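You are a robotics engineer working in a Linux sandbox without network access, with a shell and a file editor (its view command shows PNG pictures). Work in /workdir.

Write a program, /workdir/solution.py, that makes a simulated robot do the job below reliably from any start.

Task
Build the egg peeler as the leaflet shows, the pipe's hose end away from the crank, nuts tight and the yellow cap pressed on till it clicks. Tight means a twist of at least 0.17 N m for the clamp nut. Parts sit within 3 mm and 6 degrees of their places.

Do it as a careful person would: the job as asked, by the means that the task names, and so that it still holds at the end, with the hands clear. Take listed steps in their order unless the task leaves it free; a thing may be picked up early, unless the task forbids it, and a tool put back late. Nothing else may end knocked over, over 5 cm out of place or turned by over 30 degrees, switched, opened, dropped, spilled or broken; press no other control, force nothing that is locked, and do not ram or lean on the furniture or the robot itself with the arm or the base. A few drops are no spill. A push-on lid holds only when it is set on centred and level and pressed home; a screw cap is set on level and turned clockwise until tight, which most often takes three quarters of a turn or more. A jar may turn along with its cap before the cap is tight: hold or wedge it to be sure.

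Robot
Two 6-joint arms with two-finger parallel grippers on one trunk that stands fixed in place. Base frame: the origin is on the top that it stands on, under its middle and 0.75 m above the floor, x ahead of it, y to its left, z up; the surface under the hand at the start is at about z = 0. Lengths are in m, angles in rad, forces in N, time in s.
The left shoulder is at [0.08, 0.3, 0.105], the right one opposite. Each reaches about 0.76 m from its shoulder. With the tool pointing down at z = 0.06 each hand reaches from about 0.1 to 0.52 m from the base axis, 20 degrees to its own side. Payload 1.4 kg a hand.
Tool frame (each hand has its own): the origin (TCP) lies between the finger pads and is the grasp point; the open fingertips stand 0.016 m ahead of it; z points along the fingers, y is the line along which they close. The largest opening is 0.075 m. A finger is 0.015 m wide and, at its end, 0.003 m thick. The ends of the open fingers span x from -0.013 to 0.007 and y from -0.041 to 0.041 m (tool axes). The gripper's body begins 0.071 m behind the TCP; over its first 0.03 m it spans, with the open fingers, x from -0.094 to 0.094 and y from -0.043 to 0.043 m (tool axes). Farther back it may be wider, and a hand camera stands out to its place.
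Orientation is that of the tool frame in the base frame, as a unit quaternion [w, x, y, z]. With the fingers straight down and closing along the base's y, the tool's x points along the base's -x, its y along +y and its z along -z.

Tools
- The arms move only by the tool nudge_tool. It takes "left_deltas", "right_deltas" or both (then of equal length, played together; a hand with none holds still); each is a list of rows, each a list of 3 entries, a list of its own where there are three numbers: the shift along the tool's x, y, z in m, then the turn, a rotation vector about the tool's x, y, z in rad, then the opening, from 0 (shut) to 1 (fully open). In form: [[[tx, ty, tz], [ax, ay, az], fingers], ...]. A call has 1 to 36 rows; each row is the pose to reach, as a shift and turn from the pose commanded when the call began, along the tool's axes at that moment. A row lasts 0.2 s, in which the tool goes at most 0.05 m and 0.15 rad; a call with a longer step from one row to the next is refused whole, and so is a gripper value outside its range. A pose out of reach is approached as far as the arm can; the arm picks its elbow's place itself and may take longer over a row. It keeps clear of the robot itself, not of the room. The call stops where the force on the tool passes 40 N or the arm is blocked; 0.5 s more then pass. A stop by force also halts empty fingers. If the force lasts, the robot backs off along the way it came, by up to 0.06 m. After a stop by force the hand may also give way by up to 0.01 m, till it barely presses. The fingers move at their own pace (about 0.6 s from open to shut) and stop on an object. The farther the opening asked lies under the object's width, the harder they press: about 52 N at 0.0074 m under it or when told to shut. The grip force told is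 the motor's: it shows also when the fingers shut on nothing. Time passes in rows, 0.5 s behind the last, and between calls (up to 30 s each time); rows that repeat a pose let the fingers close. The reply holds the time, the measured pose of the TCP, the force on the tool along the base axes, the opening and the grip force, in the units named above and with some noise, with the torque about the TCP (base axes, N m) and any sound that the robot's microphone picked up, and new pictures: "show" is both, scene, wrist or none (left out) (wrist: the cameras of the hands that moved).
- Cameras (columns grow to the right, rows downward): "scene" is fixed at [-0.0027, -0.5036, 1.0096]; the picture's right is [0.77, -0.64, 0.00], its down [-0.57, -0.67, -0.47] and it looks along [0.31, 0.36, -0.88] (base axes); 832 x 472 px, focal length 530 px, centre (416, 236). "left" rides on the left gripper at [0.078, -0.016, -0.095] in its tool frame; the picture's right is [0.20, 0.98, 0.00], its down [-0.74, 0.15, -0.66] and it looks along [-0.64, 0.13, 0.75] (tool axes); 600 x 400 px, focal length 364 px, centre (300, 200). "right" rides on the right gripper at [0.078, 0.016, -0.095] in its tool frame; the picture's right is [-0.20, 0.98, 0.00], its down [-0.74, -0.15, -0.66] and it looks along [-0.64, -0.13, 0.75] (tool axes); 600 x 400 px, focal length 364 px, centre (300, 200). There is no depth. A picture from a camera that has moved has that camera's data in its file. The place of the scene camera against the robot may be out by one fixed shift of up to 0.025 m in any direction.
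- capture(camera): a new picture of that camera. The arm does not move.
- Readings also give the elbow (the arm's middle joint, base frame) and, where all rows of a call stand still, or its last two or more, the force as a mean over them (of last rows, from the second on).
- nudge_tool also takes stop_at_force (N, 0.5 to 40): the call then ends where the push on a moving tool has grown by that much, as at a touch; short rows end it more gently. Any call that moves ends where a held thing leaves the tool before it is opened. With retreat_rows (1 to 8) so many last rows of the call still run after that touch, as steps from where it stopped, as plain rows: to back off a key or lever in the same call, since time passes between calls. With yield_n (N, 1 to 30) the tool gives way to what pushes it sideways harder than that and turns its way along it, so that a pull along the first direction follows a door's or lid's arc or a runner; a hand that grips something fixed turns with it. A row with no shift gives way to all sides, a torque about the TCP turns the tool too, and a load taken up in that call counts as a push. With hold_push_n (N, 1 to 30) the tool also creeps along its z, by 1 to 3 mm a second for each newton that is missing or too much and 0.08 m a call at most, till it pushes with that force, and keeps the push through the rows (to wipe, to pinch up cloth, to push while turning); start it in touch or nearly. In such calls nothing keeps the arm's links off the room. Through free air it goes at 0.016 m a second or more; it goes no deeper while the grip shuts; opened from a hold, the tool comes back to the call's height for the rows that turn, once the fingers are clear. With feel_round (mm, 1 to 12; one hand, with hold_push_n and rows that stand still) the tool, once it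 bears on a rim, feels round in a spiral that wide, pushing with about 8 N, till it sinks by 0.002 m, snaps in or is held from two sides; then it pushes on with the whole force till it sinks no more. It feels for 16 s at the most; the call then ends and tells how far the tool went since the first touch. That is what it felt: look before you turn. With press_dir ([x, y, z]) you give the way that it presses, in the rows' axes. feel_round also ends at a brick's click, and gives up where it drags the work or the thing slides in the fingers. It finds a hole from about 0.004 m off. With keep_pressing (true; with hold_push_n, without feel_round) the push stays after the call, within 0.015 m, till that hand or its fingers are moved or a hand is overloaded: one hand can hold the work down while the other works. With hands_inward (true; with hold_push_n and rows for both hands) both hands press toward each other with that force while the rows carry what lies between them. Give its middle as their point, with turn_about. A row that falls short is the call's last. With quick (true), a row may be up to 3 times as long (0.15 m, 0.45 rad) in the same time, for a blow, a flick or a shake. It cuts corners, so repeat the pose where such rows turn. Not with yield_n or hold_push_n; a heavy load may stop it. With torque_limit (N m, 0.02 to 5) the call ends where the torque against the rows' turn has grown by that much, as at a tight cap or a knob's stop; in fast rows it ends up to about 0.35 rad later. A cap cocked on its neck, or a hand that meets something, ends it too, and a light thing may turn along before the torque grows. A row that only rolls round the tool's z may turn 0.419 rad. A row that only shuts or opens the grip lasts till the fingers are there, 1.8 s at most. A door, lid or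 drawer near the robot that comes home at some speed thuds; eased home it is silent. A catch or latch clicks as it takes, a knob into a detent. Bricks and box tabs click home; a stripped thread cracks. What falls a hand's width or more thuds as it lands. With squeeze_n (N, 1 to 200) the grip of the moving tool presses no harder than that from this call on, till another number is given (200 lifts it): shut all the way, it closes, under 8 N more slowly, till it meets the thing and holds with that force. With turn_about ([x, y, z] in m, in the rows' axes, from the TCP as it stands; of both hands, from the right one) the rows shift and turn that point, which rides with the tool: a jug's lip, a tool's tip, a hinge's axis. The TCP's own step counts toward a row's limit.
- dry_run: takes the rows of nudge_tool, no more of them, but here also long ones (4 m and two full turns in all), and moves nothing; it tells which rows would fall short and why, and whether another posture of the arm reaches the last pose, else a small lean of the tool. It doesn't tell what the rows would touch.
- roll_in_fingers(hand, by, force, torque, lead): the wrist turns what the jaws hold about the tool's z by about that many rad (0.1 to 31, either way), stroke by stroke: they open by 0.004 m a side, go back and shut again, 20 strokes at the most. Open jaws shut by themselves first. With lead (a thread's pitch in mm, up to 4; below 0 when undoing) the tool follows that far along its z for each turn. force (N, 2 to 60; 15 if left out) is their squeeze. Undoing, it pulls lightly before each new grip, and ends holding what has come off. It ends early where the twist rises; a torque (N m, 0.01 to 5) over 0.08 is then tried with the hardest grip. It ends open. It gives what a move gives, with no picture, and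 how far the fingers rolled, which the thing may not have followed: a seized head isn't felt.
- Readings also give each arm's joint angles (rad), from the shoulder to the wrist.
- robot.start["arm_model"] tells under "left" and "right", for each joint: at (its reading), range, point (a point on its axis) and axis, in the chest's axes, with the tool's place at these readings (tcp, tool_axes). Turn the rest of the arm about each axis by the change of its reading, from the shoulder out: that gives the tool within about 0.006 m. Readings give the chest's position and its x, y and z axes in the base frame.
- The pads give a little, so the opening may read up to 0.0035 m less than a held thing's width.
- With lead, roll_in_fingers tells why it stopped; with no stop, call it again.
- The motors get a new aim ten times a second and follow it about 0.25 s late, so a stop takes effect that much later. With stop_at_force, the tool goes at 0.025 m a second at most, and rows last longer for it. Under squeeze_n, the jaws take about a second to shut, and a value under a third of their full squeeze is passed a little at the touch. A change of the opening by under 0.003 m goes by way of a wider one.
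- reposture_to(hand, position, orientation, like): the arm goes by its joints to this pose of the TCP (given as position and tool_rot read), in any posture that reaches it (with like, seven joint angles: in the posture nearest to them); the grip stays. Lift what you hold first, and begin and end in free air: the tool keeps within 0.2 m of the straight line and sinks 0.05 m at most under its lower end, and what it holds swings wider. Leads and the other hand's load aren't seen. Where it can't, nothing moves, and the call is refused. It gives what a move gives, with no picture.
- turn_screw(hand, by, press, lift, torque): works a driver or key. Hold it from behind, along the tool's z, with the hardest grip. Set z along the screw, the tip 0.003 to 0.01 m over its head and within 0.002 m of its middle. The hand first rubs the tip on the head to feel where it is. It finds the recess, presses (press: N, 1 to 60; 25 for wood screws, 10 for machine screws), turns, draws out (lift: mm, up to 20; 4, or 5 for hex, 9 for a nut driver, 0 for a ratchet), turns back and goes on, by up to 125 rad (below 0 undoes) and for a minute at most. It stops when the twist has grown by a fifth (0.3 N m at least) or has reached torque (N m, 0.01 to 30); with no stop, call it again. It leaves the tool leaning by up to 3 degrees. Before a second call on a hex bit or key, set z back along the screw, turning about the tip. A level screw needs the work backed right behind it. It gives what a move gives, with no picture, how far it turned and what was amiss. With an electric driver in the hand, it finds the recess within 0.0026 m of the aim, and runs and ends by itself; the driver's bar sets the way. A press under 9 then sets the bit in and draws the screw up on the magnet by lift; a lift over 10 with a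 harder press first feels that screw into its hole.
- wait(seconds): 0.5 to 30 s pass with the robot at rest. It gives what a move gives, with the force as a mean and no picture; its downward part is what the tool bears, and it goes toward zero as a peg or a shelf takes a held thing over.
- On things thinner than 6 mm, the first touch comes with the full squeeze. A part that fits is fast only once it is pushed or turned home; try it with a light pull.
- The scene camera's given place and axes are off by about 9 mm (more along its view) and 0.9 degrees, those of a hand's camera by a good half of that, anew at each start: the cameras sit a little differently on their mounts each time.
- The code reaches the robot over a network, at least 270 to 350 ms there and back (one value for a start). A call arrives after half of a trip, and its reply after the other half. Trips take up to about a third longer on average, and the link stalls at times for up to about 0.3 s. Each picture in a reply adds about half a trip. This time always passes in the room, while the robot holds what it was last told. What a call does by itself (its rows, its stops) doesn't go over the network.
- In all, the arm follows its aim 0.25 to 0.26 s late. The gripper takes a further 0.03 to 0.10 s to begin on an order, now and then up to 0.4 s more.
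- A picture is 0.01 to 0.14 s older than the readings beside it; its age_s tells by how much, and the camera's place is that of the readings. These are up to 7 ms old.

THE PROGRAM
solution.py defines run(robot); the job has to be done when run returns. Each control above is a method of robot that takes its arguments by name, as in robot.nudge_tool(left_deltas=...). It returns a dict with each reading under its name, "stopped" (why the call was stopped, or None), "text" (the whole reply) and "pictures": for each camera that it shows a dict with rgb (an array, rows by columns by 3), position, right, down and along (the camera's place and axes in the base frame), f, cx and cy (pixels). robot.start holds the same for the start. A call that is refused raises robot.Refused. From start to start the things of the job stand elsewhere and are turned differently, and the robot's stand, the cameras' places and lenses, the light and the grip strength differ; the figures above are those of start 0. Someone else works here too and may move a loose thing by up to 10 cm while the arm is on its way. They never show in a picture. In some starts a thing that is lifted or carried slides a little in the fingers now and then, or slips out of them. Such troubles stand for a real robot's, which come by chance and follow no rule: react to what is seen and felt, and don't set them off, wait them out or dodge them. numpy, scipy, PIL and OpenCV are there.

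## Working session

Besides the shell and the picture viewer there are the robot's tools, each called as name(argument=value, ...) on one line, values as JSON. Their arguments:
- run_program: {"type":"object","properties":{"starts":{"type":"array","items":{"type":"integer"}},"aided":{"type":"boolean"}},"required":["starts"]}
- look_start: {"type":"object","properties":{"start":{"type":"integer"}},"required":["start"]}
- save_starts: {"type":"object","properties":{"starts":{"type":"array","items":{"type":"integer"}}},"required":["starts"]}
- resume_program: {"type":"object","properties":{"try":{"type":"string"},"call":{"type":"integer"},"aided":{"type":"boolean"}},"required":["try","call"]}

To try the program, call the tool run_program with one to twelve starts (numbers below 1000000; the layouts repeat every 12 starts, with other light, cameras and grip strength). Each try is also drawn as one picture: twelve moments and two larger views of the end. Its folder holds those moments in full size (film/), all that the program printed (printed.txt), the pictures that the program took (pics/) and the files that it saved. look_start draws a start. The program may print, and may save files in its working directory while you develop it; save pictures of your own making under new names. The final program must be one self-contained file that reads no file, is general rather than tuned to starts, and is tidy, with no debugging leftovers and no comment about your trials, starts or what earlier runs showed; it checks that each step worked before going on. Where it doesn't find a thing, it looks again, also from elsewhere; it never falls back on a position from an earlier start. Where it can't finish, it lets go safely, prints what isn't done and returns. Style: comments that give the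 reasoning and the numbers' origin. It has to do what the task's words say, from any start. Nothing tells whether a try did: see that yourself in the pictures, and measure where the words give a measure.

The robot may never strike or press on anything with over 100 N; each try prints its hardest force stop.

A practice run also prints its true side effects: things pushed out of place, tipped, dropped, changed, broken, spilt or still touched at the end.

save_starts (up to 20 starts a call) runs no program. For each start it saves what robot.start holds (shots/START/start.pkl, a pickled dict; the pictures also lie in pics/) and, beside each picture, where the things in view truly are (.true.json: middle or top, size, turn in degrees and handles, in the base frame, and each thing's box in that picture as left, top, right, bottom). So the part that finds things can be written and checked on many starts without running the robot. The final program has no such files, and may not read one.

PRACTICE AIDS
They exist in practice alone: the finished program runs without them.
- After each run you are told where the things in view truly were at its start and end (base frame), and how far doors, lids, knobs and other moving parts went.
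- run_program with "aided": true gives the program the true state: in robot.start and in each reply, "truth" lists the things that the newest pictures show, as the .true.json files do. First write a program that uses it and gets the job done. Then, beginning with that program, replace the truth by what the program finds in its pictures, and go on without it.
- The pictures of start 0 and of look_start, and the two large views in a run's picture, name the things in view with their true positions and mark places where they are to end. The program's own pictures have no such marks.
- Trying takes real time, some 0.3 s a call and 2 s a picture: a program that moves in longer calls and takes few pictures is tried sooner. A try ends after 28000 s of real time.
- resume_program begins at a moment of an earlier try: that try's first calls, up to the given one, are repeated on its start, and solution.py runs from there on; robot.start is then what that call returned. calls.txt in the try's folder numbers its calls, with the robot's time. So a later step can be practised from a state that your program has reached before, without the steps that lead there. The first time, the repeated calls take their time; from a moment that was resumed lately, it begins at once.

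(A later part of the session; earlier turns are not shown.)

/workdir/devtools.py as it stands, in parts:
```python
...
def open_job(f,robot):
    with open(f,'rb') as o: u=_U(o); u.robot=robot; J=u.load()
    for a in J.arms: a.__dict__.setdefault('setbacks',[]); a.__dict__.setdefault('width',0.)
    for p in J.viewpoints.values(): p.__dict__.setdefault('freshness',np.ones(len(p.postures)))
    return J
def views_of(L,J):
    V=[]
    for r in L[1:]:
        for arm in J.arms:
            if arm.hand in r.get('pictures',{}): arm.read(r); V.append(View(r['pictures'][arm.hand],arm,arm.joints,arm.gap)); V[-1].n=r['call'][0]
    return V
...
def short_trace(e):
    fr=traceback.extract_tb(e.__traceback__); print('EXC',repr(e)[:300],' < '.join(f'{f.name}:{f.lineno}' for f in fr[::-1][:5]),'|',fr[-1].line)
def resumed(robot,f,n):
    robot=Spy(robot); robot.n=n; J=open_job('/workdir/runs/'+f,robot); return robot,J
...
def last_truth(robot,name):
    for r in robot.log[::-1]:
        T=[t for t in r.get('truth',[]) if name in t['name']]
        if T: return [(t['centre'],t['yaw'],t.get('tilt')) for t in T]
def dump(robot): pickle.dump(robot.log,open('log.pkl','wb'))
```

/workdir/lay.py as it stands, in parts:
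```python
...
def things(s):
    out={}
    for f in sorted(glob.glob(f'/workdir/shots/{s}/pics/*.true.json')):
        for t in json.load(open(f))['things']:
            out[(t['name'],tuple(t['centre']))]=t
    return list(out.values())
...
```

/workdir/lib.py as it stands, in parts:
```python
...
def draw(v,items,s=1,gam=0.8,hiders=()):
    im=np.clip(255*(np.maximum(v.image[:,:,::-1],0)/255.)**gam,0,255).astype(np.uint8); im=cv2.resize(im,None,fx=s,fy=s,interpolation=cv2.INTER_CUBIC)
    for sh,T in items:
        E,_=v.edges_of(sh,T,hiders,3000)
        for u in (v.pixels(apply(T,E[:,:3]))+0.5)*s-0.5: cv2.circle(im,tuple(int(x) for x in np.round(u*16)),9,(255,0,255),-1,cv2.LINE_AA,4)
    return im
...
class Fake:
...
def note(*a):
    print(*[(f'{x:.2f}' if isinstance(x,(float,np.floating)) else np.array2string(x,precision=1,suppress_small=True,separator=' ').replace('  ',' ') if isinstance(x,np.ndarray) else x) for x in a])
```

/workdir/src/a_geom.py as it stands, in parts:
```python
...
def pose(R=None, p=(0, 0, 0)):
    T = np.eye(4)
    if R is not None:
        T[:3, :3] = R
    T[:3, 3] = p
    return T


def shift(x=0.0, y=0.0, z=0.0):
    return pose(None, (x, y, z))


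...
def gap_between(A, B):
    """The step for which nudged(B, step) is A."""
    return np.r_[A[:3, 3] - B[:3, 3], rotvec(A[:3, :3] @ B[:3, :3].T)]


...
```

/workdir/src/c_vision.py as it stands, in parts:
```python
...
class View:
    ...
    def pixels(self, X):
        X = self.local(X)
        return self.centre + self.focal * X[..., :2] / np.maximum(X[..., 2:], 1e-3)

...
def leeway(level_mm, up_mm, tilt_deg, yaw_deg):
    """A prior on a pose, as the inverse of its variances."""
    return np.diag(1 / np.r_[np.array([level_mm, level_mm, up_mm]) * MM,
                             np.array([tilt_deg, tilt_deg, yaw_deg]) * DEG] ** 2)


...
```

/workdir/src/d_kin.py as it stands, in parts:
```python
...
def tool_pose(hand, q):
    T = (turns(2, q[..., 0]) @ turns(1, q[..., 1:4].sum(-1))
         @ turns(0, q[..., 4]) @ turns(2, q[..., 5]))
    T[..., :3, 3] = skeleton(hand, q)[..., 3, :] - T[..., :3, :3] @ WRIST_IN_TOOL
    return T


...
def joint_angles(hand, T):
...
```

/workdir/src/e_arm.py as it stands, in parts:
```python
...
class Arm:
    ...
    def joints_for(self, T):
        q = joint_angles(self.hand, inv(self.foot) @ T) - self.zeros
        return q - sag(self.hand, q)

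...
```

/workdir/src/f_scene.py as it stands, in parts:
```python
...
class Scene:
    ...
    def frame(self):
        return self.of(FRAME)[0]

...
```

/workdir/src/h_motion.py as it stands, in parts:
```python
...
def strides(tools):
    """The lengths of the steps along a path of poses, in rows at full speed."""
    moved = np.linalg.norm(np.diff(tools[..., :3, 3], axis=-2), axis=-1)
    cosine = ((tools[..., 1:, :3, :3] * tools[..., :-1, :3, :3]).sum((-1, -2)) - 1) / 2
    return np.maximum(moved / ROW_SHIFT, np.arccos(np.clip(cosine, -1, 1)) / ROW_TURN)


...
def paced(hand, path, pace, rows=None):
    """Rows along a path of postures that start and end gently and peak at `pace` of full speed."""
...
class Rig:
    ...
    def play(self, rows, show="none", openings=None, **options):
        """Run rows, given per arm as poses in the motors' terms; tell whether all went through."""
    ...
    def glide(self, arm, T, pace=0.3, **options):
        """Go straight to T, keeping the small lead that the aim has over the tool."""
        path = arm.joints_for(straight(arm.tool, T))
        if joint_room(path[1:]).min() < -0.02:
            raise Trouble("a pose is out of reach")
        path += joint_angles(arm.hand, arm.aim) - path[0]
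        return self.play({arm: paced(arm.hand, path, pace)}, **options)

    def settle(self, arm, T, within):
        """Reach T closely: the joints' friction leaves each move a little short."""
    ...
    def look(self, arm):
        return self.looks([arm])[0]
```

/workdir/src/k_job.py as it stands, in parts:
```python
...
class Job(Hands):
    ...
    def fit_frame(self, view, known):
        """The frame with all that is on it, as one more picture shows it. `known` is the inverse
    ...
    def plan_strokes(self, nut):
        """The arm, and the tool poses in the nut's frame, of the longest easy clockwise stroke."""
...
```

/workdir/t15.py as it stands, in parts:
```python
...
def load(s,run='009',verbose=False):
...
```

```bash
cd /workdir; cat src/k_job.py solution.py devtools.py lib.py edit.py
```

```text
# ---------------------------------------------------------------- the job

class Job(Hands):

    def choose(self, steps):
        """Of the parts and seats that are left of one stage, the pair to begin with."""
        things = [thing for thing in self.scene.of(steps[0].kind) if thing.seat is None]
        if len(things) == len(steps) == 1:
            return things[0], steps[0]
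        costs = np.minimum([[self.plan(thing, step, False).cost for step in steps] for thing in things], 15)
        i, j = min(zip(*linear_sum_assignment(costs)), key=lambda pair: costs[pair])
        return things[i], steps[j]

    def fit_frame(self, view, known):
        """The frame with all that is on it, as one more picture shows it. `known` is the inverse
        variance of its pose so far; the new one is returned."""
        arm, frame = view.arm, self.scene.frame
        fitted = [thing for thing in self.scene.things if thing.seat is not None]
        whole = Group([(FRAME.shape, np.eye(4))] + [(thing.shape, thing.seat) for thing in fitted])
        hiders = self.scene.hiders(view, frame.pose, FRAME.radius, [frame] + fitted)
        if arm.load:
            hiders.append((arm.load.shape, view.tool @ arm.hold))
        match = fit(view, whole, frame.pose, known, (5, 3, 1.5, 0.8), hiders)
        note("  frame", match.score, match.share, gap_between(match.pose, frame.pose) * U)
        self.scene.move_frame(match.pose)
        return np.linalg.inv(np.linalg.inv(match.certainty + known) + np.linalg.inv(leeway(0.3, 0.3, 0.1, 0.1)))

    def seating(self, arm, step):
        """The best tool pose for putting the load, as it is held now, on its seat."""
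        tools = (GRASPS[step.kind].symmetries @ inv(arm.hold))[None]
        cost = self.seating_costs(step, self.relief(), [arm], tools, np.array([arm.width]))[0, 0]
        if not np.isfinite(cost.min()):
            raise Trouble(f"the {step.kind.name} can't be fitted as it is held")
        tools = self.scene.frame.pose @ step.seat @ tools[0]
        return tools[np.argmin(cost + 0.5 * np.linalg.norm(tools[:, :3, :3] - arm.tool[:3, :3], axis=(1, 2)))]

    def onto(self, arm, step, height):
        """The tool pose that has the load so much over its seat, turned no more than it must be."""
        seat = self.scene.frame.pose @ shift(z=height) @ step.seat
        return step.kind.nearest(seat, arm.tool @ arm.hold) @ inv(arm.hold)

    def line_up(self, arm, step, height, known):
        for _ in range(4):
            self.settle(arm, self.onto(arm, step, height), 0.4 * MM)
            view = self.look(arm)
            self.fit_load(view)
            known = self.fit_frame(view, known)
            off = gap_between(self.onto(arm, step, height) @ arm.hold, arm.tool @ arm.hold)
            note("  off", off * U)
            if np.linalg.norm(off[:2]) < 0.5 * MM and np.linalg.norm(off[3:]) < 0.6 * DEG and abs(off[2]) < 2 * MM:
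                break
        return known

    def height_over(self, arm, step):
        return (inv(self.scene.frame.pose @ step.seat) @ arm.tool @ arm.hold)[2, 3]

    def bring(self, arm, step):
        self.go(arm, self.over(arm, shift(z=step.entry) @ self.seating(arm, step), 0.035))
        view = self.look(arm)
        self.fit_load(view)
        known = self.fit_frame(view, leeway(1.5, 1, 0.3, 0.4))
        self.go(arm, arm.joints_for(shift(z=step.entry + 6 * MM) @ self.seating(arm, step)))
        return self.line_up(arm, step, step.entry + 3 * MM, known)

    def lower(self, arm, step):
        self.glide(arm, self.onto(arm, step, step.drop or -3 * MM), 0.15, stop_at_force=8)
        note(" down", self.height_over(arm, step) / MM, arm.force, (self.reply["stopped"] or "")[:200])
        return self.height_over(arm, step)

    def seat(self, arm, step):
        thing = arm.load
        self.let_go(arm)
        thing.seat, thing.pose = step.seat, self.scene.frame.pose @ step.seat

    def plan_strokes(self, nut):
        """The arm, and the tool poses in the nut's frame, of the longest easy clockwise stroke."""
        grasps, relief = GRASPS[NUT], self.relief(None, [nut])
        tools = grasps.tools[:, 23::-1]
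        best = (0,)
        for arm in self.arms:
            cost = grasp_costs(arm, self.scene.frame.pose @ nut.seat, tools, grasps.width + 5 * MM, relief, 0.018)
            cost = np.tile(cost + grasps.cost[:, None], 2)
            for n in range(3, 11):
                worst = sliding_window_view(cost, n, axis=1).max(-1)
                k, first = np.unravel_index(worst.argmin(), worst.shape)
                worth = (n - 1) / (3 + worst[k, first])
                if worth > best[0]:
                    best = worth, arm, tools[k, np.arange(first, first + n) % 24]
        if len(best) == 1:
            raise Trouble("no hand can turn the nut")
        return best[1:]
import sys; sys.path.insert(0,'/workdir')
from devtools import *
def extra(r): return {k:v for k,v in r.items() if not k.startswith(('left_','right_','chest','left joints','right joints')) and k not in ('text','t','truth','pictures','call','stops so far') and v}
def put(J,robot,th,st):
    while True:
        c=J.pick(th,st); arm=c.arm
        if c.stop is None: break
        J.set_down(arm,c.stop)
    J.bring(arm,st); h=J.lower(arm,st)
    if h>st.entry-2*MM:
        J.look(arm); print(last_truth(robot,st.kind.name))
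        J.press(arm,10,feel_round=3); note('feel',J.height_over(arm,st)/MM,extra(J.reply))
    J.look(arm); print(last_truth(robot,st.kind.name))
    return arm
def run(robot):
    robot,J=resumed(robot,'021_start1/job224.pkl',224); sc=J.scene
    near=lambda k,x,y: min(sc.of(k),key=lambda t:np.linalg.norm(t.place[:2]-[x,y]))
    try:
        st=STAGES[5][2]; nut=[t for t in sc.of(NUT) if t.seat is not None][0]
        arm,tools=J.plan_strokes(nut)
        N=lambda h: sc.frame.pose@shift(z=h)@st.seat
        def height():
            v=J.look(arm); m=fit(v,NUT.shape,N(0.002),leeway(1,4,1,1),(8,5,3,1.5,.8)); return (inv(N(0))@m.pose)[2,3],m.score
        h,s=height(); note('h',h/MM,s)
        for k in range(7):
            q=arm.joints_for(N(h-0.7*MM)@tools); fw=paced(arm.hand,q,2.3); bw=paced(arm.hand,q[::-1],2.3)
            rows=np.concatenate([bw[-1:],fw,fw[-1:],bw]); op=[0.2]*(1+len(fw))+[0.028/FULL_GAP]*(1+len(bw)); n=36//len(rows); t=J.reply['t']
            arm.opening=op[-1]
            ok=J.play({arm:np.concatenate([rows]*n)},openings=op*n,quick=True,torque_limit=0.12); r=J.reply
            note(k,ok,n,len(rows),r['t']-t,arm.torque[2],arm.force,arm.gap/MM,str(extra(r))[:300])
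            if not ok: J.grip(arm,0.028); J.glide(arm,N(h)@tools[0],0.9)
            h,s=height(); note('h',h/MM,s)
            if not ok and h<0.6*MM: break
        for lim in (0.12,0.2,0.3):
            q=arm.joints_for(N(0)@tools); J.grip(arm,0); a=arm.tool; t0=arm.torque[2]
            ok=J.play({arm:paced(arm.hand,q,0.5)},torque_limit=lim); note('slow',lim,ok,t0,arm.torque[2],gap_between(arm.tool,a)[5]/DEG,str(extra(J.reply))[:300])
            J.play({arm:np.array([arm.aim]*3)}); note(' still',arm.torque[2])
            J.grip(arm,0.028); note(' open',arm.torque[2]); J.glide(arm,N(0)@tools[0],0.9); h,s=height(); note('h',h/MM,s)
        J.rise(arm,0.04); J.look(arm); print(last_truth(robot,'nut'))
        mark(J)
        for i,k in ((7,SPACER),(8,WHEEL),(9,CAP)):
            st=STAGES[i][0]; arm=put(J,robot,sc.of(k)[0],st)
            if k is CAP:
                for f in (12,20,28):
                    J.press(arm,f,rows=12); note('press',f,J.height_over(arm,st)/MM,arm.force,extra(J.reply)); J.look(arm); print(last_truth(robot,'cap'))
                    if 'click' in J.robot.log[-2]['text']: break
            J.seat(arm,st); J.look(arm); print(last_truth(robot,k.name)); mark(J)
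    except Exception as e: short_trace(e)
    dump(robot)
from lib import *
OFF={'drive roller':14,'idle roller':3.5,'spray pipe':-15.7}
def true_centre(th):
    k=th.kind; c={'bearing clamp':(0,0,12),'crank wheel':(0,0,10)}.get(k.name,(OFF.get(k.name,0),0,0)); return apply(th.pose,np.array(c)*MM)
def report(sc,TR):
    used=set(); out=[]
    for th in sc.things:
        if th.kind not in PARTS: out.append(f'{th.kind.name[:4]}{th.belief:.2f}@{th.place[0]*1000:.0f},{th.place[1]*1000:.0f},{heading(th.pose[:,0])/DEG:.0f}'); continue
        c=true_centre(th); C=[(np.linalg.norm(c-t['centre']),i) for i,t in enumerate(TR) if t['name']==th.kind.name]
        d,i=min(C) if C else (9,-1); nm=th.kind.name.split()[-1][:4]
        if d<0.02: used.add(i); out.append(f'{nm}{th.belief:.2f}'+(f'({d*1000:.0f})' if d>0.004 else ''))
        else: out.append(f'!!{nm}{th.belief:.2f}@{c[0]*1000:.0f},{c[1]*1000:.0f},{c[2]*1000:.0f}')
    print('  ',' '.join(out)); print('   MISSED',[(t['name'],t['centre']) for i,t in enumerate(TR) if i not in used and t['name'] in KINDS and 'frame' not in t['name']],'lack',[k.name for k in sc.missing(PARTS)])
class Spy:
    """wraps the robot: keeps replies"""
    def __init__(s,r): s._r=r; s.start=r.start; s.Refused=r.Refused; s.log=[r.start]; s.n=0
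    def __getattr__(s,n):
        f=getattr(s._r,n)
        def g(**kw):
            r=f(**kw); s.n+=n!='dry_run'; r['call']=(s.n,n,{k:v for k,v in kw.items() if 'deltas' not in k}); s.log.append(r); return r
        return g
import io
class _P(pickle.Pickler):
    def persistent_id(s,o):
        if isinstance(o,Kind): return ('k',o.name)
        if isinstance(o,Shape):
            for k in KINDS.values():
                if k.shape is o: return ('s',k.name)
            for h,x in FITTED_TRAYS.items():
                if x is o: return ('t',h)
        if isinstance(o,(Spy,Fake)): return ('r',0)
        if isinstance(o,(View,Overhead,Relief)): return ('n',0)
class _U(pickle.Unpickler):
    def persistent_load(s,p): return {'k':lambda:KINDS[p[1]],'s':lambda:KINDS[p[1]].shape,'t':lambda:FITTED_TRAYS[p[1]],'r':lambda:s.robot,'n':lambda:None}[p[0]]()
def save_job(J,f):
    with open(f,'wb') as o: _P(o).dump(J)
def open_job(f,robot):
    with open(f,'rb') as o: u=_U(o); u.robot=robot; J=u.load()
    for a in J.arms: a.__dict__.setdefault('setbacks',[]); a.__dict__.setdefault('width',0.)
    for p in J.viewpoints.values(): p.__dict__.setdefault('freshness',np.ones(len(p.postures)))
    return J
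def views_of(L,J):
    V=[]
    for r in L[1:]:
        for arm in J.arms:
            if arm.hand in r.get('pictures',{}): arm.read(r); V.append(View(r['pictures'][arm.hand],arm,arm.joints,arm.gap)); V[-1].n=r['call'][0]
    return V
import traceback
def short_trace(e):
    fr=traceback.extract_tb(e.__traceback__); print('EXC',repr(e)[:300],' < '.join(f'{f.name}:{f.lineno}' for f in fr[::-1][:5]),'|',fr[-1].line)
def resumed(robot,f,n):
    robot=Spy(robot); robot.n=n; J=open_job('/workdir/runs/'+f,robot); return robot,J
def mark(J,name=None):
    save_job(J,f'job{J.robot.n}.pkl'); print('MARK',J.robot.n,name or '')
def last_truth(robot,name):
    for r in robot.log[::-1]:
        T=[t for t in r.get('truth',[]) if name in t['name']]
        if T: return [(t['centre'],t['yaw'],t.get('tilt')) for t in T]
def dump(robot): pickle.dump(robot.log,open('log.pkl','wb'))
import os; os.environ.setdefault('OPENBLAS_NUM_THREADS','1')
import glob,pickle,time,sys
_src=''.join(open(f).read() for f in sorted(glob.glob('/workdir/src/*.py')))
open('/tmp/all_%d.py'%os.getuid(),'w').write(_src)
exec(compile(_src,'/tmp/all_%d.py'%os.getuid(),'exec'))
np.set_printoptions(precision=2,suppress=True,linewidth=170)
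U=np.array([1000]*3+[1/DEG]*3)
def draw(v,items,s=1,gam=0.8,hiders=()):
    im=np.clip(255*(np.maximum(v.image[:,:,::-1],0)/255.)**gam,0,255).astype(np.uint8); im=cv2.resize(im,None,fx=s,fy=s,interpolation=cv2.INTER_CUBIC)
    for sh,T in items:
        E,_=v.edges_of(sh,T,hiders,3000)
        for u in (v.pixels(apply(T,E[:,:3]))+0.5)*s-0.5: cv2.circle(im,tuple(int(x) for x in np.round(u*16)),9,(255,0,255),-1,cv2.LINE_AA,4)
    return im
def truths(L):
    out={}
    for r in L:
        for t in r.get('truth',[]): out[(t['name'],tuple(np.round(t['centre'],2)))]=t
    return list(out.values())
KINDS={k.name:k for k in PARTS+(FRAME,TRAY,LEAFLET)}
def load_job(robot,s):
    J=Job(robot); C=pickle.load(open(f'/workdir/runs/009_start{s}/cal2.pkl','rb')); L0=pickle.load(open(f'/workdir/shots/{s}/start.pkl','rb'))
    for arm in J.arms:
        arm.first_joints=Arm(arm.hand,L0).joints; arm.measured_mount=C[arm.hand][0]; arm.set_errors(C[arm.hand][1])
    for n,T in pickle.load(open(f'/workdir/runs/009_start{s}/things.pkl','rb')):
        th=Thing(KINDS[n],T if KINDS[n] in PARTS else laid_flat(T),1)
        if n=='tray': th.shape=FITTED_TRAYS['left' if T[1,3]>0 else 'right']
        J.scene.things.append(th)
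    return J
class Fake:
    def __init__(s,n): s.start=pickle.load(open(f'/workdir/shots/{n}/start.pkl','rb'))
def note(*a):
    print(*[(f'{x:.2f}' if isinstance(x,(float,np.floating)) else np.array2string(x,precision=1,suppress_small=True,separator=' ').replace('  ',' ') if isinstance(x,np.ndarray) else x) for x in a])
def sub(f,a,b):
    f='/workdir/src/'+f if '/' not in f else f
    s=open(f).read(); assert s.count(a)==1,(f,a,s.count(a)); open(f,'w').write(s.replace(a,b))
def between(f,a,b,new):
    f='/workdir/src/'+f; s=open(f).read(); i=s.index(a); j=s.index(b,i) if b else len(s); open(f,'w').write(s[:i]+new+s[j:])
```

```bash
cd /workdir; cat runs/022_start1/printed.txt | cut -c1-330 | head -120; ls runs/022_start1 v start0/pics
```

```text
h 3.25 0.78
0 True 1 24 7.30 0.02 [1.3 1.7 1.3] 28.50 {}
h 3.36 0.78
1 False 1 24 2.10 0.01 [-0.3 -0.5 0.3] 21.50 {'stopped': 'stopped in row 4 (right hand): the torque grew by the amount asked; the commanded pose is now the measured one', 'stopped in row 4 (right hand)': 'the torque grew by the amount asked; the commanded pose is now the measured one'}
h 2.98 0.77
2 True 1 24 6.50 -0.02 [-0.6 0.8 -0.5] 27.60 {}
h 2.58 0.74
3 False 1 24 2.10 0.06 [ 0.2 -0.3 0.8] 21.10 {'stopped': 'stopped in row 4 (right hand): the torque grew by the amount asked; the commanded pose is now the measured one', 'stopped in row 4 (right hand)': 'the torque grew by the amount asked; the commanded pose is now the measured one'}
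h 2.45 0.75
4 True 1 24 8.00 0.00 [-0.1 0. -0.2] 27.60 {}
h 3.04 0.73
5 False 1 24 1.90 0.05 [-0.4 1. -0.1] 21.80 {'stopped': 'stopped in row 4 (right hand): the torque grew by the amount asked; the commanded pose is now the measured one', 'stopped in row 4 (right hand)': 'the torque grew by the amount asked; the commanded pose is now the measured one'}
h 2.23 0.71
6 False 1 24 4.30 0.00 [-1.  0.5 0.2] 27.90 {'stopped': 'stopped in row 13 (right hand): the torque grew by the amount asked; the commanded pose is now the measured one', 'stopped in row 13 (right hand)': 'the torque grew by the amount asked; the commanded pose is now the measured one'}
h 2.16 0.75
slow 0.12 True -0.01 0.08 -103.91 {}
 still 0.02
 open 0.04
h 2.38 0.69
slow 0.20 False 0.04 0.02 -61.01 {'stopped': 'stopped in row 24 (right hand): the held thing left the tool; the commanded pose is now the measured one', 'stopped in row 24 (right hand)': 'the held thing left the tool; the commanded pose is now the measured one'}
 still 0.01
 open -0.01
h 1.92 0.66
slow 0.30 True -0.03 0.04 -104.32 {}
 still -0.03
 open -0.02
h 1.47 0.63
[([0.09, 0.031, 0.007], 93.0, 0), ([0.15, -0.233, 0.007], -126.0, 0), ([0.283, -0.05, 0.093], 113.0, 0)]
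MARK 269 
 see spacer right 0.75 1.00 [-1.7 -0.6 0.5 -1.8 0.  0. ]
PICK spacer right 0.18 [-0.2 -0.7 10.9] [ 0.5 1.6 -9.9] False
 see spacer right 0.69 1.00 [ 0.9 0.2 0.3 1. -0.9 0. ]
 gap 19.90 22.00 off [ 0.6 -0.6 -0.1 0.  0. -0.1]
  load 0.37 0.59 [-0.6 -0.3 0.3 0.1 1.4 -0. ]
  frame 0.59 0.41 [-1.2 -1.5 -0.3 0.2 0.8 0. ]
  load 0.53 0.58 [-0.5 -0.4 0.7 0.5 0.2 -0.1]
  frame 0.54 0.45 [ 0.3 -0.5 0.1 0.1 0.1 -0. ]
  off [-0.3 -0.5 0.4 0.3 -0. -0. ]
  load 0.59 0.59 [-0.4 -0.3 0.5 0. -0.2 -0. ]
  frame 0.56 0.45 [ 0.3 0.1 0.3 0.  0.1 -0.1]
  off [-0.  0.5 0.6 0.  0.4 0. ]
  load 0.62 0.58 [-0.1 -0.1 0.2 -0.2 -0.1 0. ]
  frame 0.57 0.45 [-0. -0.  0.  0.  0.1 -0. ]
  off [-0. -0.3 0.8 -0. -0.3 -0. ]
 down -0.40 [-0.3 -0.1 3.6] 
[([0.316, -0.118, 0.061], -70.0, 1)]
[([0.317, -0.119, 0.061], -68.0, 0)]
MARK 302 
 see crank wheel right 0.78 1.00 [-1.8 -0.8 0.7 0.6 0.8 0.8]
PICK crank wheel right 0.88 [ 1.8 0.5 15.8] [-0.6 -1.6 -9.9] False
 see crank wheel right 0.76 1.00 [ 0.2 0.1 -0.3 -0.1 -0.  0. ]
 gap 22.50 23.80 off [-0.8 -0.1 -0.2 0.  0.2 0. ]
  load 0.56 0.76 [-1.  0.5 -0.1 -0.1 -0.1 0. ]
  frame 0.95 0.03 [-0.8 0.7 -0.1 0.  0. -0.1]
  load 0.55 0.76 [ 0.1 0.1 -0.1 0.1 0.1 -0.3]
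  frame 0.95 0.03 [-0.3 0.5 0.  0.  0.  0.1]
  off [ 0.5 0.6 1. -0. -0.1 -0.4]
  load 0.56 0.76 [ 0. 0. -0. 0. -0. -0.]
  frame 0.95 0.03 [-0.3 0.2 0.  0.  0. -0. ]
  off [-0.2 -0.2 0.2 -0. -0.  0.1]
 down -0.84 [ 0.5 -0.7 -0.5] 
[([0.317, -0.118, 0.094], -85.0, 0)]
[([0.316, -0.118, 0.094], -84.0, 0)]
MARK 333 
 see spindle cap right 0.91 1.00 [-1.3 3.5 -1.2 -0.2 0.8 0. ]
PICK spindle cap right 8.90 [ 1.9 -3.3 9.3] [-1.7 3. -9.4] False
 see spindle cap right 0.93 1.00 [-0.6 -1.  0.3 0.6 -0. -0. ]
 gap 18.50 19.80 off [-0.6 0.3 1.2 0.1 -0.1 -0. ]
  load 0.87 0.59 [ 0.6 -0.4 -1.9 -0.3 0.4 -0.1]
  frame 0.64 0.73 [ 1.3 -0.3 0.3 -0.2 -0.4 0.1]
  load 0.89 0.59 [ 0.3 0. -0.5 -0.2 -0.1 -0.1]
  frame 0.57 0.62 [ 0.7 -0.5 0.1 0. -0. -0.1]
  off [-0.1 -1.4 -1.4 -0. -0.2 -0. ]
  load 0.93 0.59 [ 0.1 0. -0.1 -0.1 -0. -0. ]
  frame 0.59 0.61 [ 0.3 -0.1 -0.1 -0. -0. -0.1]
  off [ 0.3 0.8 -0.3 0.1 0. -0. ]
  load 0.93 0.59 [ 0. 0. -0. -0. -0. -0.]
  frame 0.58 0.61 [-0.3 0.1 -0. -0. -0.  0. ]
  off [ 0.  0.3 -0.2 0.3 -0.2 -0. ]
 down 2.33 [-1.  0.3 2.1] 
None
press 12 0.37 [-4.6 1.2 11.7] {'heard': 'snap'}
None
press 20 -1.20 [-9.3 2.1 18.7] {}
None
press 28 -5.38 [-14.3  3.5 28.6] {}
None
None
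MARK 374 
runs/022_start1:
calls.txt
film
film.png
job269.pkl
job302.pkl
job333.pkl
job374.pkl
log.pkl
pics
printed.txt
solution.py

start0/pics:
000_left.json
000_left.png
000_right.json
000_right.png
000_scene.json
000_scene.png

v:
a.png
b.png
m0.png
m1.png
m2.png
```

View /workdir/start0/pics/000_scene.png

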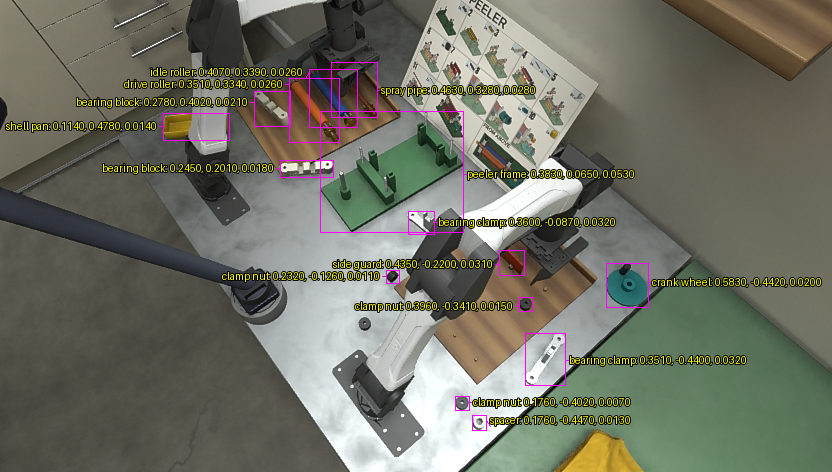

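```bash
cd /workdir; cat t28.py; cat lay.py; python - <<'E'
from lib import *
for s in range(12):
    L=pickle.load(open(f'/workdir/runs/009_start{s}/things.pkl','rb'))
    print(s,[ (tuple(int(x) for x in T[:3,3]*1000), round(float(T[2,2]),1)) for n,T in L if n=='side guard'])
L=pickle.load(open('runs/022_start1/log.pkl','rb'))
for r in L:
    if r.get('call',(0,0))[1]=='dry_run': print(r['text'][:600]); break
print(L[5]['text'])
E
```

```text
from devtools import *
import lay
J=open_job('runs/013_start1/job63.pkl',Fake(1)); sc=J.scene; keep=[t for t in sc.things if t.kind in (FRAME,LEAFLET)]
def table(F,lx=0.555,ly=0):
    sc.things=list(keep); sc.frame.pose=F; sc.of(LEAFLET)[0].pose=shift(lx,ly); out=[]
    for st in STEPS:
        rel=J.relief(None); goal=F@shift(z=st.drop)@st.seat; c=[]
        for arm in J.arms:
            g=grasp_costs(arm,st.kind,goal,rel,4*MM,st.entry-st.drop+0.006)+GRASPS[st.kind].cost[:,None]
            k=np.unravel_index(g.argmin(),g.shape); c.append((g.min(),np.arccos(-(goal@GRASPS[st.kind].tools[k])[2,2])/DEG))
        out.append(st.kind.name.split()[-1][:3]+' '+'/'.join('-' if not np.isfinite(x) else f'{x:.1f}' for x,a in c)+f'@{min(c)[1]:.0f}'*bool(np.isfinite(min(c)[0])))
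        th=Thing(st.kind,F@st.seat); th.seat=st.seat; sc.things.append(th)
    return ' '.join(out)
for s in (0,2,3,4,6,7,8,9,11):
    t=[t for t in lay.things(s) if 'frame' in t['name']][0]
    print(s,t['centre'][:2],t['yaw'],table(shift(*t['centre'][:2])@turn(EZ,t['yaw']*DEG),0.5 if s==9 else 0.555))
import json,glob,sys
def things(s):
    out={}
    for f in sorted(glob.glob(f'/workdir/shots/{s}/pics/*.true.json')):
        for t in json.load(open(f))['things']:
            out[(t['name'],tuple(t['centre']))]=t
    return list(out.values())
if __name__=='__main__':
    ab={'peeler frame':'FR','shell pan':'pan','bearing block':'blk','drive roller':'drv','idle roller':'idl','spray pipe':'pip','bearing clamp':'clp','side guard':'grd','spacer':'spc','crank wheel':'whl','clamp nut':'nut'}
    for s in range(12):
        T=sorted(things(s),key=lambda t:t['name'])
        print(s,' '.join(f"{ab.get(t['name'],t['name'])}({int(t['centre'][0]*1000)},{int(t['centre'][1]*1000)},{int(t['centre'][2]*1000)}"+(f";{int(t['yaw'])}" if t['name'] not in('clamp nut','spacer') else '')+(f";t{t['tilt']}" if t['tilt'] and 'roller' not in t['name'] and 'pipe' not in t['name'] else '')+')' for t in T))
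0 [((437, -221, 28), 1.0), ((492, -220, 29), 1.0)]
1 [((435, -270, 28), 1.0), ((490, -269, 28), 1.0)]
2 [((437, -169, 28), 1.0), ((492, -169, 29), 1.0)]
3 [((437, -372, 26), 1.0), ((493, -372, 27), 1.0)]
4 [((436, -271, 27), 1.0), ((491, -271, 28), 1.0)]
5 [((436, -271, 29), 1.0), ((492, -271, 28), 1.0)]Traceback (most recent call last):
  File "<stdin>", line 3, in <module>
FileNotFoundError: [Errno 2] No such file or directory: '/workdir/runs/009_start6/things.pkl'
```

```bash
cd /workdir; python lay.py; python - <<'E'
from lib import *
L=pickle.load(open('runs/022_start1/log.pkl','rb'))
for r in L:
    if r.get('call',(0,0))[1]=='dry_run': print(r['text'][:600]); break
print(L[5]['text'][:1500])
E
```

```text
0 blk(278,402,21;6) blk(245,201,18;-122;t10) clp(360,-87,32;-174) clp(351,-440,32;102) nut(176,-402,7) nut(396,-341,15) nut(232,-126,11;t90) whl(583,-442,20;58) drv(351,334,26;-95) idl(407,339,26;-95) FR(383,65,53;176) pan(114,478,14;-31) grd(435,-220,31;-90) grd(490,-220,31;-90) spc(176,-447,13) pip(463,328,28;-95)
1 blk(171,212,18;-123;t5) blk(449,77,13;178) clp(352,-307,40;117) clp(90,-423,32;176) nut(90,31,7) nut(211,6,7) whl(413,-432,28;55) drv(353,309,26;-88) idl(408,322,26;-88) FR(330,-5,53;-90) pan(162,427,18;47;t9) grd(435,-270,31;-90) grd(490,-270,31;-90) spc(250,-245,21) spindle cap(148,-379,8;147) pip(465,318,28;-88)
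2 blk(368,578,13;95) blk(131,153,13;131) clp(315,-399,32;-61) clp(146,-13,32;169) nut(383,-149,15) nut(210,-161,11;t24) nut(295,-206,15) nut(360,-202,15) whl(501,-381,24;43;t6) drv(369,408,26;-90) idl(424,418,26;-90) FR(331,107,53;-100) pan(270,375,22;39) grd(435,-170,31;-90) grd(490,-170,31;-90) pip(569,449,9;103)
3 blk(256,49,18;167;t5) blk(111,-133,13;66) clp(277,-105,32;140) clp(114,-465,32;66) nut(378,-606,7) nut(343,-563,11;t90) nut(301,-317,15) whl(321,-398,28;-83) drv(369,208,26;-90) idl(424,219,26;-90) FR(452,-100,53;94) pan(263,173,22;-17) grd(435,-370,31;-90) grd(490,-370,31;-90) spc(192,-421,10;t90) pip(481,213,28;-90)
4 blk(345,471,13;87) blk(318,248,21;0) clp(185,-292,32;3) clp(111,-471,32;164) nut(325,-230,15) nut(245,39,7) nut(216,-496,7) whl(409,-442,28;166) drv(369,308,26;-90) idl(424,319,26;-90) FR(384,2,53;107) pan(190,279,19;111;t6) grd(435,-270,31;-90) grd(490,-270,31;-90) spc(599,-247,13) pip(481,313,28;-90)
5 blk(196,401,18;-127;t7) blk(115,-18,13;-24) clp(469,-77,32;126) clp(321,-252,40;-168) nut(216,-71,7) nut(117,-437,7) nut(173,-108,7) whl(414,-422,28;44) drv(369,308,26;-90) idl(424,319,26;-90) FR(330,-5,53;-90) pan(160,235,14;-97) grd(435,-270,31;-90) grd(490,-270,31;-90) spc(520,-260,21) pip(312,331,18;93)
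6 blk(75,94,13;90) blk(258,138,21;167) clp(305,-357,40;0) clp(328,-529,40;141) nut(228,-552,12;t31) nut(180,-297,7) nut(417,-574,7) whl(450,-493,28;0) drv(369,208,26;-90) idl(424,219,26;-90) FR(330,-121,53;38) pan(232,314,22;-120) grd(435,-370,31;-90) grd(490,-370,31;-90) spc(256,-497,21) pip(481,213,28;-90)
7 blk(315,471,21;1) blk(212,303,20;-56;t8) clp(312,-113,40;-86) clp(272,-4,32;89) nut(121,-175,7) nut(104,-118,7) nut(407,-220,15) whl(416,-339,28;-47) drv(367,407,26;-89) idl(422,418,26;-89) FR(343,162,53;-175) pan(190,460,20;48;t5) grd(435,-170,31;-90) grd(490,-170,31;-90) spc(160,-55,13) pip(479,413,28;-89)
8 blk(175,373,18;135;t6) blk(469,216,13;70) clp(490,66,32;-22) clp(226,-345,32;-62) nut(197,142,7) nut(162,-65,7) nut(56,-166,7) whl(463,-323,24;-66;t6) drv(350,468,26;-86) idl(404,482,26;-85) FR(321,164,53;-89) pan(154,501,19;0;t4) grd(419,-113,31;-90) grd(474,-113,31;-90) spc(202,245,13) pip(470,577,15;-72)
9 blk(212,392,21;-78) blk(580,426,13;174) clp(117,-195,32;-118) clp(254,-240,40;-165) nut(212,-396,7) nut(411,-352,12;t34) nut(129,74,7) whl(532,-201,20;147) drv(319,408,26;-90) idl(374,419,26;-90) FR(275,75,53;-89) pan(163,469,21;11;t6) grd(385,-170,31;-90) grd(440,-170,31;-90) spc(173,-23,13) pip(458,363,18;88)
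10 blk(319,430,21;-166) clp(188,-63,32;-7) clp(291,-278,40;179) nut(189,-382,7) nut(322,-437,15) nut(118,-172,7) nut(186,-453,7) whl(406,-467,25;-12;t8) drv(369,308,26;-90) idl(424,319,26;-90) FR(307,-17,53;-93) pan(234,449,21;-76;t5) grd(435,-270,31;-90) grd(490,-270,31;-90) spindle cap(596,-249,8;112) pip(500,-25,10;86)
11 blk(148,413,13;5) blk(318,348,21;0) clp(349,-73,34;-90;t22) nut(271,-263,15) nut(270,-398,7) nut(219,-57,7) nut(229,23,7) whl(409,-312,28;65) drv(369,408,26;-90) idl(424,419,26;-90) FR(358,140,53;172) pan(255,450,22;-90) grd(435,-170,31;-90) grd(490,-170,31;-90) spc(140,101,13) pip(481,413,28;-90)
right hand would fall short: row 5, 6 (row 5: the arm would meet the robot's body; short by 0.011 m and 0.035 rad; no clear posture reaches the last pose from here; it does with the tool turned by [0.087, 0.244, 0.035] rad about the base axes)
t: 619.3
left_position: [0.2148, 0.4602, 0.2849]
left_tool_rot: [0.311, -0.367, 0.867, 0.13]
left_contact_force: [-0.4, -0.6, 0.0]
left_mean force: [0.03, -0.06, -0.16]
left_wrist_torque: [-0.01, -0.02, 0.0]
left_finger_gap: 0.075
left_gripper_force: 0.0
left_joint angles: [-0.805, -0.449, 0.0, 1.595, 1.307, 1.566, -0.002]
left_elbow: [-0.0061, 0.2334, 0.3435]
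right_position: [0.2818, -0.0539, 0.1041]
right_tool_rot: [0.005, 0.97, -0.242, 0.007]
right_contact_force: [-0.5, 0.4, -0.1]
right_mean force: [-0.3, -0.57, 0.09]
right_wrist_torque: [-0.02, 0.01, -0.01]
right_finger_gap: 0.0282
right_gripper_force: 0.0
right_joint angles: [0.977, 0.202, 0.0, 1.688, 1.257, 1.588, -1.674]
right_elbow: [0.1034, -0.24, 0.3646]
right joints allow a turn about the tool's z of: [3.84, -0.349]
chest position: [0.0, 0.0001, 0.1049]
chest axes: [[1.0, 0.0, 0.0], [0.0, 1.0, 0.0], [0.0, 0.0, 1.0]]
```

```bash
cd /workdir; cat > solution.py <<'E'
import sys; sys.path.insert(0,'/workdir')
from devtools import *
def extra(r): return {k:v for k,v in r.items() if not k.startswith(('left_','right_','chest','left joints','right joints')) and k not in ('text','t','truth','pictures','call','stops so far','stopped') and v}
def run(robot):
    robot,J=resumed(robot,'022_start1/job269.pkl',269); sc=J.scene
    try:
        st=STAGES[5][2]; nut=[t for t in sc.of(NUT) if t.seat is not None][0]
        arm,tools=J.plan_strokes(nut); tools=tools@shift(x=2.5*MM)
        N=lambda h: sc.frame.pose@shift(z=h)@st.seat
        def height():
            v=J.look(arm); m=fit(v,NUT.shape,N(0.002),leeway(0.4,4,0.5,1),(8,5,3,1.5,.8)); return (inv(N(0))@m.pose)[2,3]/MM,m.score,[t for t in last_truth(robot,'nut') if t[0][2]>0.05]
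        J.fit_frame(J.look(arm),leeway(1.5,1,.3,.4)); T=N(2*MM)@tools
        arm.opening=0.029/FULL_GAP; J.settle(arm,shift(z=.02)@T[0],MM); J.glide(arm,T[0])
        lims=[0.2,0.2,0.3,0.4,0.5,0.6,0.8,1.0,1.3]
        for k in range(22):
            J.settle(arm,T[0],1.2*MM); t=J.reply['t']
            q=arm.joints_for(T); q+=joint_angles(arm.hand,arm.aim)-q[0]
            n=int(strides(T).sum()/(0.97 if len(lims)==9 else 0.4))+1
            fw=tool_pose(arm.hand,np.transpose([np.interp(np.linspace(0,len(q)-1,n+1),np.arange(len(q)),a) for a in q.T]))
            a=arm.tool; t0=arm.torque[2]; arm.opening=0
            ok=J.play({arm:fw},torque_limit=lims[0]); r=J.reply
            note(k,ok,lims[0],'dt',r['t']-t,'tq',t0,arm.torque[2],gap_between(arm.tool,a)*U,'gap',arm.gap/MM,str(extra(r))[:200])
            if not ok:
                lims.pop(0)
            arm.opening=0.029/FULL_GAP
            i=int(np.clip(np.round(-gap_between(arm.tool,a)[5]/(15*DEG)),0,len(q)-1))
            back=paced(arm.hand,np.r_[[joint_angles(arm.hand,arm.aim)],q[:i][::-1] if i else q[:1]],2.4)
            J.play({arm:np.r_[arm.aim[None],back]},quick=True); note('   back',J.reply['t']-r['t'],arm.torque[2],gap_between(arm.tool,T[0])*U,str(extra(J.reply))[:100])
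            print('   ',height())
            if not lims or 'crack' in r['text']: break
    except Exception as e: short_trace(e)
    dump(robot)
E
```

```text
(no output)
```

resume_program(try="022_start1", call=269, aided=true)

```text
start 1: the program ran to its end; ended at 1016 s after 81 calls; force stops 0; side effects: none; picture: runs/023_start1/film.png
truly, at the start (base frame, m): peeler frame middle [0.33, -0.005, 0.053], turned -90.0 degrees; shell pan middle [0.162, 0.427, 0.018], turned 47.0 degrees; bearing block middle [0.171, 0.212, 0.018], turned -123.0 degrees; bearing block middle [0.449, 0.077, 0.013], turned 178.0 degrees; drive roller middle [0.353, 0.309, 0.026], turned -88.0 degrees; idle roller middle [0.408, 0.322, 0.026], turned -88.0 degrees; spray pipe middle [0.465, 0.318, 0.028], turned -88.0 degrees; bearing clamp middle [0.352, -0.307, 0.04], turned 117.0 degrees; side guard middle [0.435, -0.27, 0.031], turned -90.0 degrees; bearing clamp middle [0.09, -0.423, 0.032], turned 176.0 degrees; side guard middle [0.49, -0.27, 0.031], turned -90.0 degrees; spacer middle [0.25, -0.245, 0.021], turned 12.0 degrees; crank wheel middle [0.413, -0.432, 0.028], turned 55.0 degrees; clamp nut middle [0.09, 0.031, 0.007], turned 93.0 degrees; clamp nut middle [0.211, 0.006, 0.007], turned -21.0 degrees; spindle cap middle [0.148, -0.379, 0.008], turned 147.0 degrees
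truly, at the end (base frame, m): peeler frame middle [0.329, -0.005, 0.053], turned -90.0 degrees; shell pan middle [0.162, 0.427, 0.018], turned 47.0 degrees; bearing block middle [0.329, -0.05, 0.063], turned 90.0 degrees; bearing block middle [0.449, 0.077, 0.013], turned 178.0 degrees; drive roller middle [0.353, 0.309, 0.026], turned -88.0 degrees; idle roller middle [0.408, 0.322, 0.026], turned -88.0 degrees; spray pipe middle [0.465, 0.318, 0.028], turned -88.0 degrees; bearing clamp middle [0.33, -0.051, 0.108], turned 90.0 degrees; side guard middle [0.435, -0.27, 0.031], turned -90.0 degrees; bearing clamp middle [0.09, -0.423, 0.032], turned 176.0 degrees; side guard middle [0.49, -0.27, 0.031], turned -90.0 degrees; spacer middle [0.25, -0.245, 0.021], turned 12.0 degrees; crank wheel middle [0.413, -0.432, 0.028], turned 55.0 degrees; clamp nut middle [0.442, -0.083, 0.007], turned 15.0 degrees; clamp nut middle [0.09, 0.031, 0.007], turned 93.0 degrees; clamp nut middle [0.15, -0.233, 0.007], turned -126.0 degrees
46), [])
10 True 1.00 dt 10.90 tq 0.00 0.17 [ -2.4  -0.  -0.1  1.4  0.7 -102.9] gap 20.80 {}
   back 3.00 0.00 [-1.3 -1.2 -0.3 0. -0.1 0.2] {}
    (np.float64(1.9780504063812432), np.float64(0.628053495407923), [])
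11 True 1.00 dt 10.20 tq -0.01 0.22 [ -2.8  -0.2  -0.7  0.5  0.3 -103.3] gap 20.80 {}
   back 3.30 0.00 [ 0.3 1.5 -0.7 -0.3 0.4 -0. ] {}
    (np.float64(2.0638500064346506), np.float64(0.6516714391898101), [])
12 True 1.00 dt 9.50 tq 0.01 0.12 [ -7.1  -7.4  -0.2  -0.7  -0. -103.4] gap 20.90 {}
   back 3.20 0.01 [-0.4 -1.1 -0.1 0. -0.1 -0. ] {}
    (np.float64(1.7438219053118043), np.float64(0.6459826519455325), [])
13 True 1.00 dt 10.80 tq -0.01 0.40 [ -2.6  -0.3  0.1  1.1  0.8 -102. ] gap 21.50 {}
   back 3.60 -0.01 [-0.3 0.1 -0.1 0.1 0.1 -0.4] {}
    (np.float64(2.301553457815797), np.float64(0.6473327760611306), [])
14 True 1.00 dt 10.40 tq 0.02 0.33 [ -2.8  -1.3  -0.3  0.5  0.5 -101.4] gap 21.40 {}
   back 3.20 -0.07 [ 0.5 -0.3 -0.  0.  0. -0.2] {}
    (np.float64(1.9376473534700178), np.float64(0.652642693218022), [])
15 True 1.00 dt 10.50 tq -0.04 0.43 [ -3.3  -1.4  0.   0.6  0.6 -101.4] gap 21.60 {}
   back 3.20 0.01 [ 0.6 -0.4 -0.5 0.1 0.  0.1] {}
    (np.float64(1.6341853129724915), np.float64(0.6342711580424814), [])
16 True 1.00 dt 10.80 tq 0.01 0.41 [ -3.9  -1.3  0.1  0.8  0.5 -101.4] gap 21.60 {}
   back 3.20 0.00 [ 0.2 -0.1 0.3 0.  0. -0.1] {}
    (np.float64(1.871120774474419), np.float64(0.6391445909954625), [])
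17 True 1.00 dt 10.80 tq 0.00 0.57 [ -3.5  -1.6  -0.1  0.4  0.3 -101.1] gap 21.80 {}
   back 3.20 0.00 [ 0.3 0.7 -0.3 0. -0.1 0.1] {}
    (np.float64(1.8644835937351028), np.float64(0.6423801312857006), [])
18 True 1.00 dt 10.80 tq -0.02 0.55 [ -3.3  -1.9  0.1  0.8  0.6 -100.7] gap 22.00 {}
   back 3.20 -0.05 [ 0.7 0.3 0.1 -0.1 0.  0.2] {}
    (np.float64(1.9011163847496986), np.float64(0.6384507141110627), [])
19 True 1.00 dt 10.80 tq 0.00 0.55 [ -3.6  -1.3  0.   0.8  0.3 -100.8] gap 21.70 {}
   back 3.20 -0.03 [ 0.1 -0.1 0.2 0.2 0.1 -0.1] {}
    (np.float64(1.987169688973306), np.float64(0.6362856194695069), [])
20 True 1.00 dt 10.80 tq -0.02 0.59 [ -2.9  -0.8  -0.2  0.8  0.7 -100.4] gap 22.00 {}
   back 3.20 -0.07 [-0.1 -0.  0.1 -0.2 0.2 0.1] {}
    (np.float64(2.0509082752881573), np.float64(0.6654931442115675), [])
21 True 1.00 dt 10.80 tq 0.00 0.55 [ -2.6  -1.4  -0.3  0.8  0.5 -100.6] gap 21.70 {}
   back 3.20 0.00 [ 0.6 1.  0.7 -0.1 0.  0.1] {}
    (np.float64(2.2188047897025442), np.float64(0.65425022554046), [])
```

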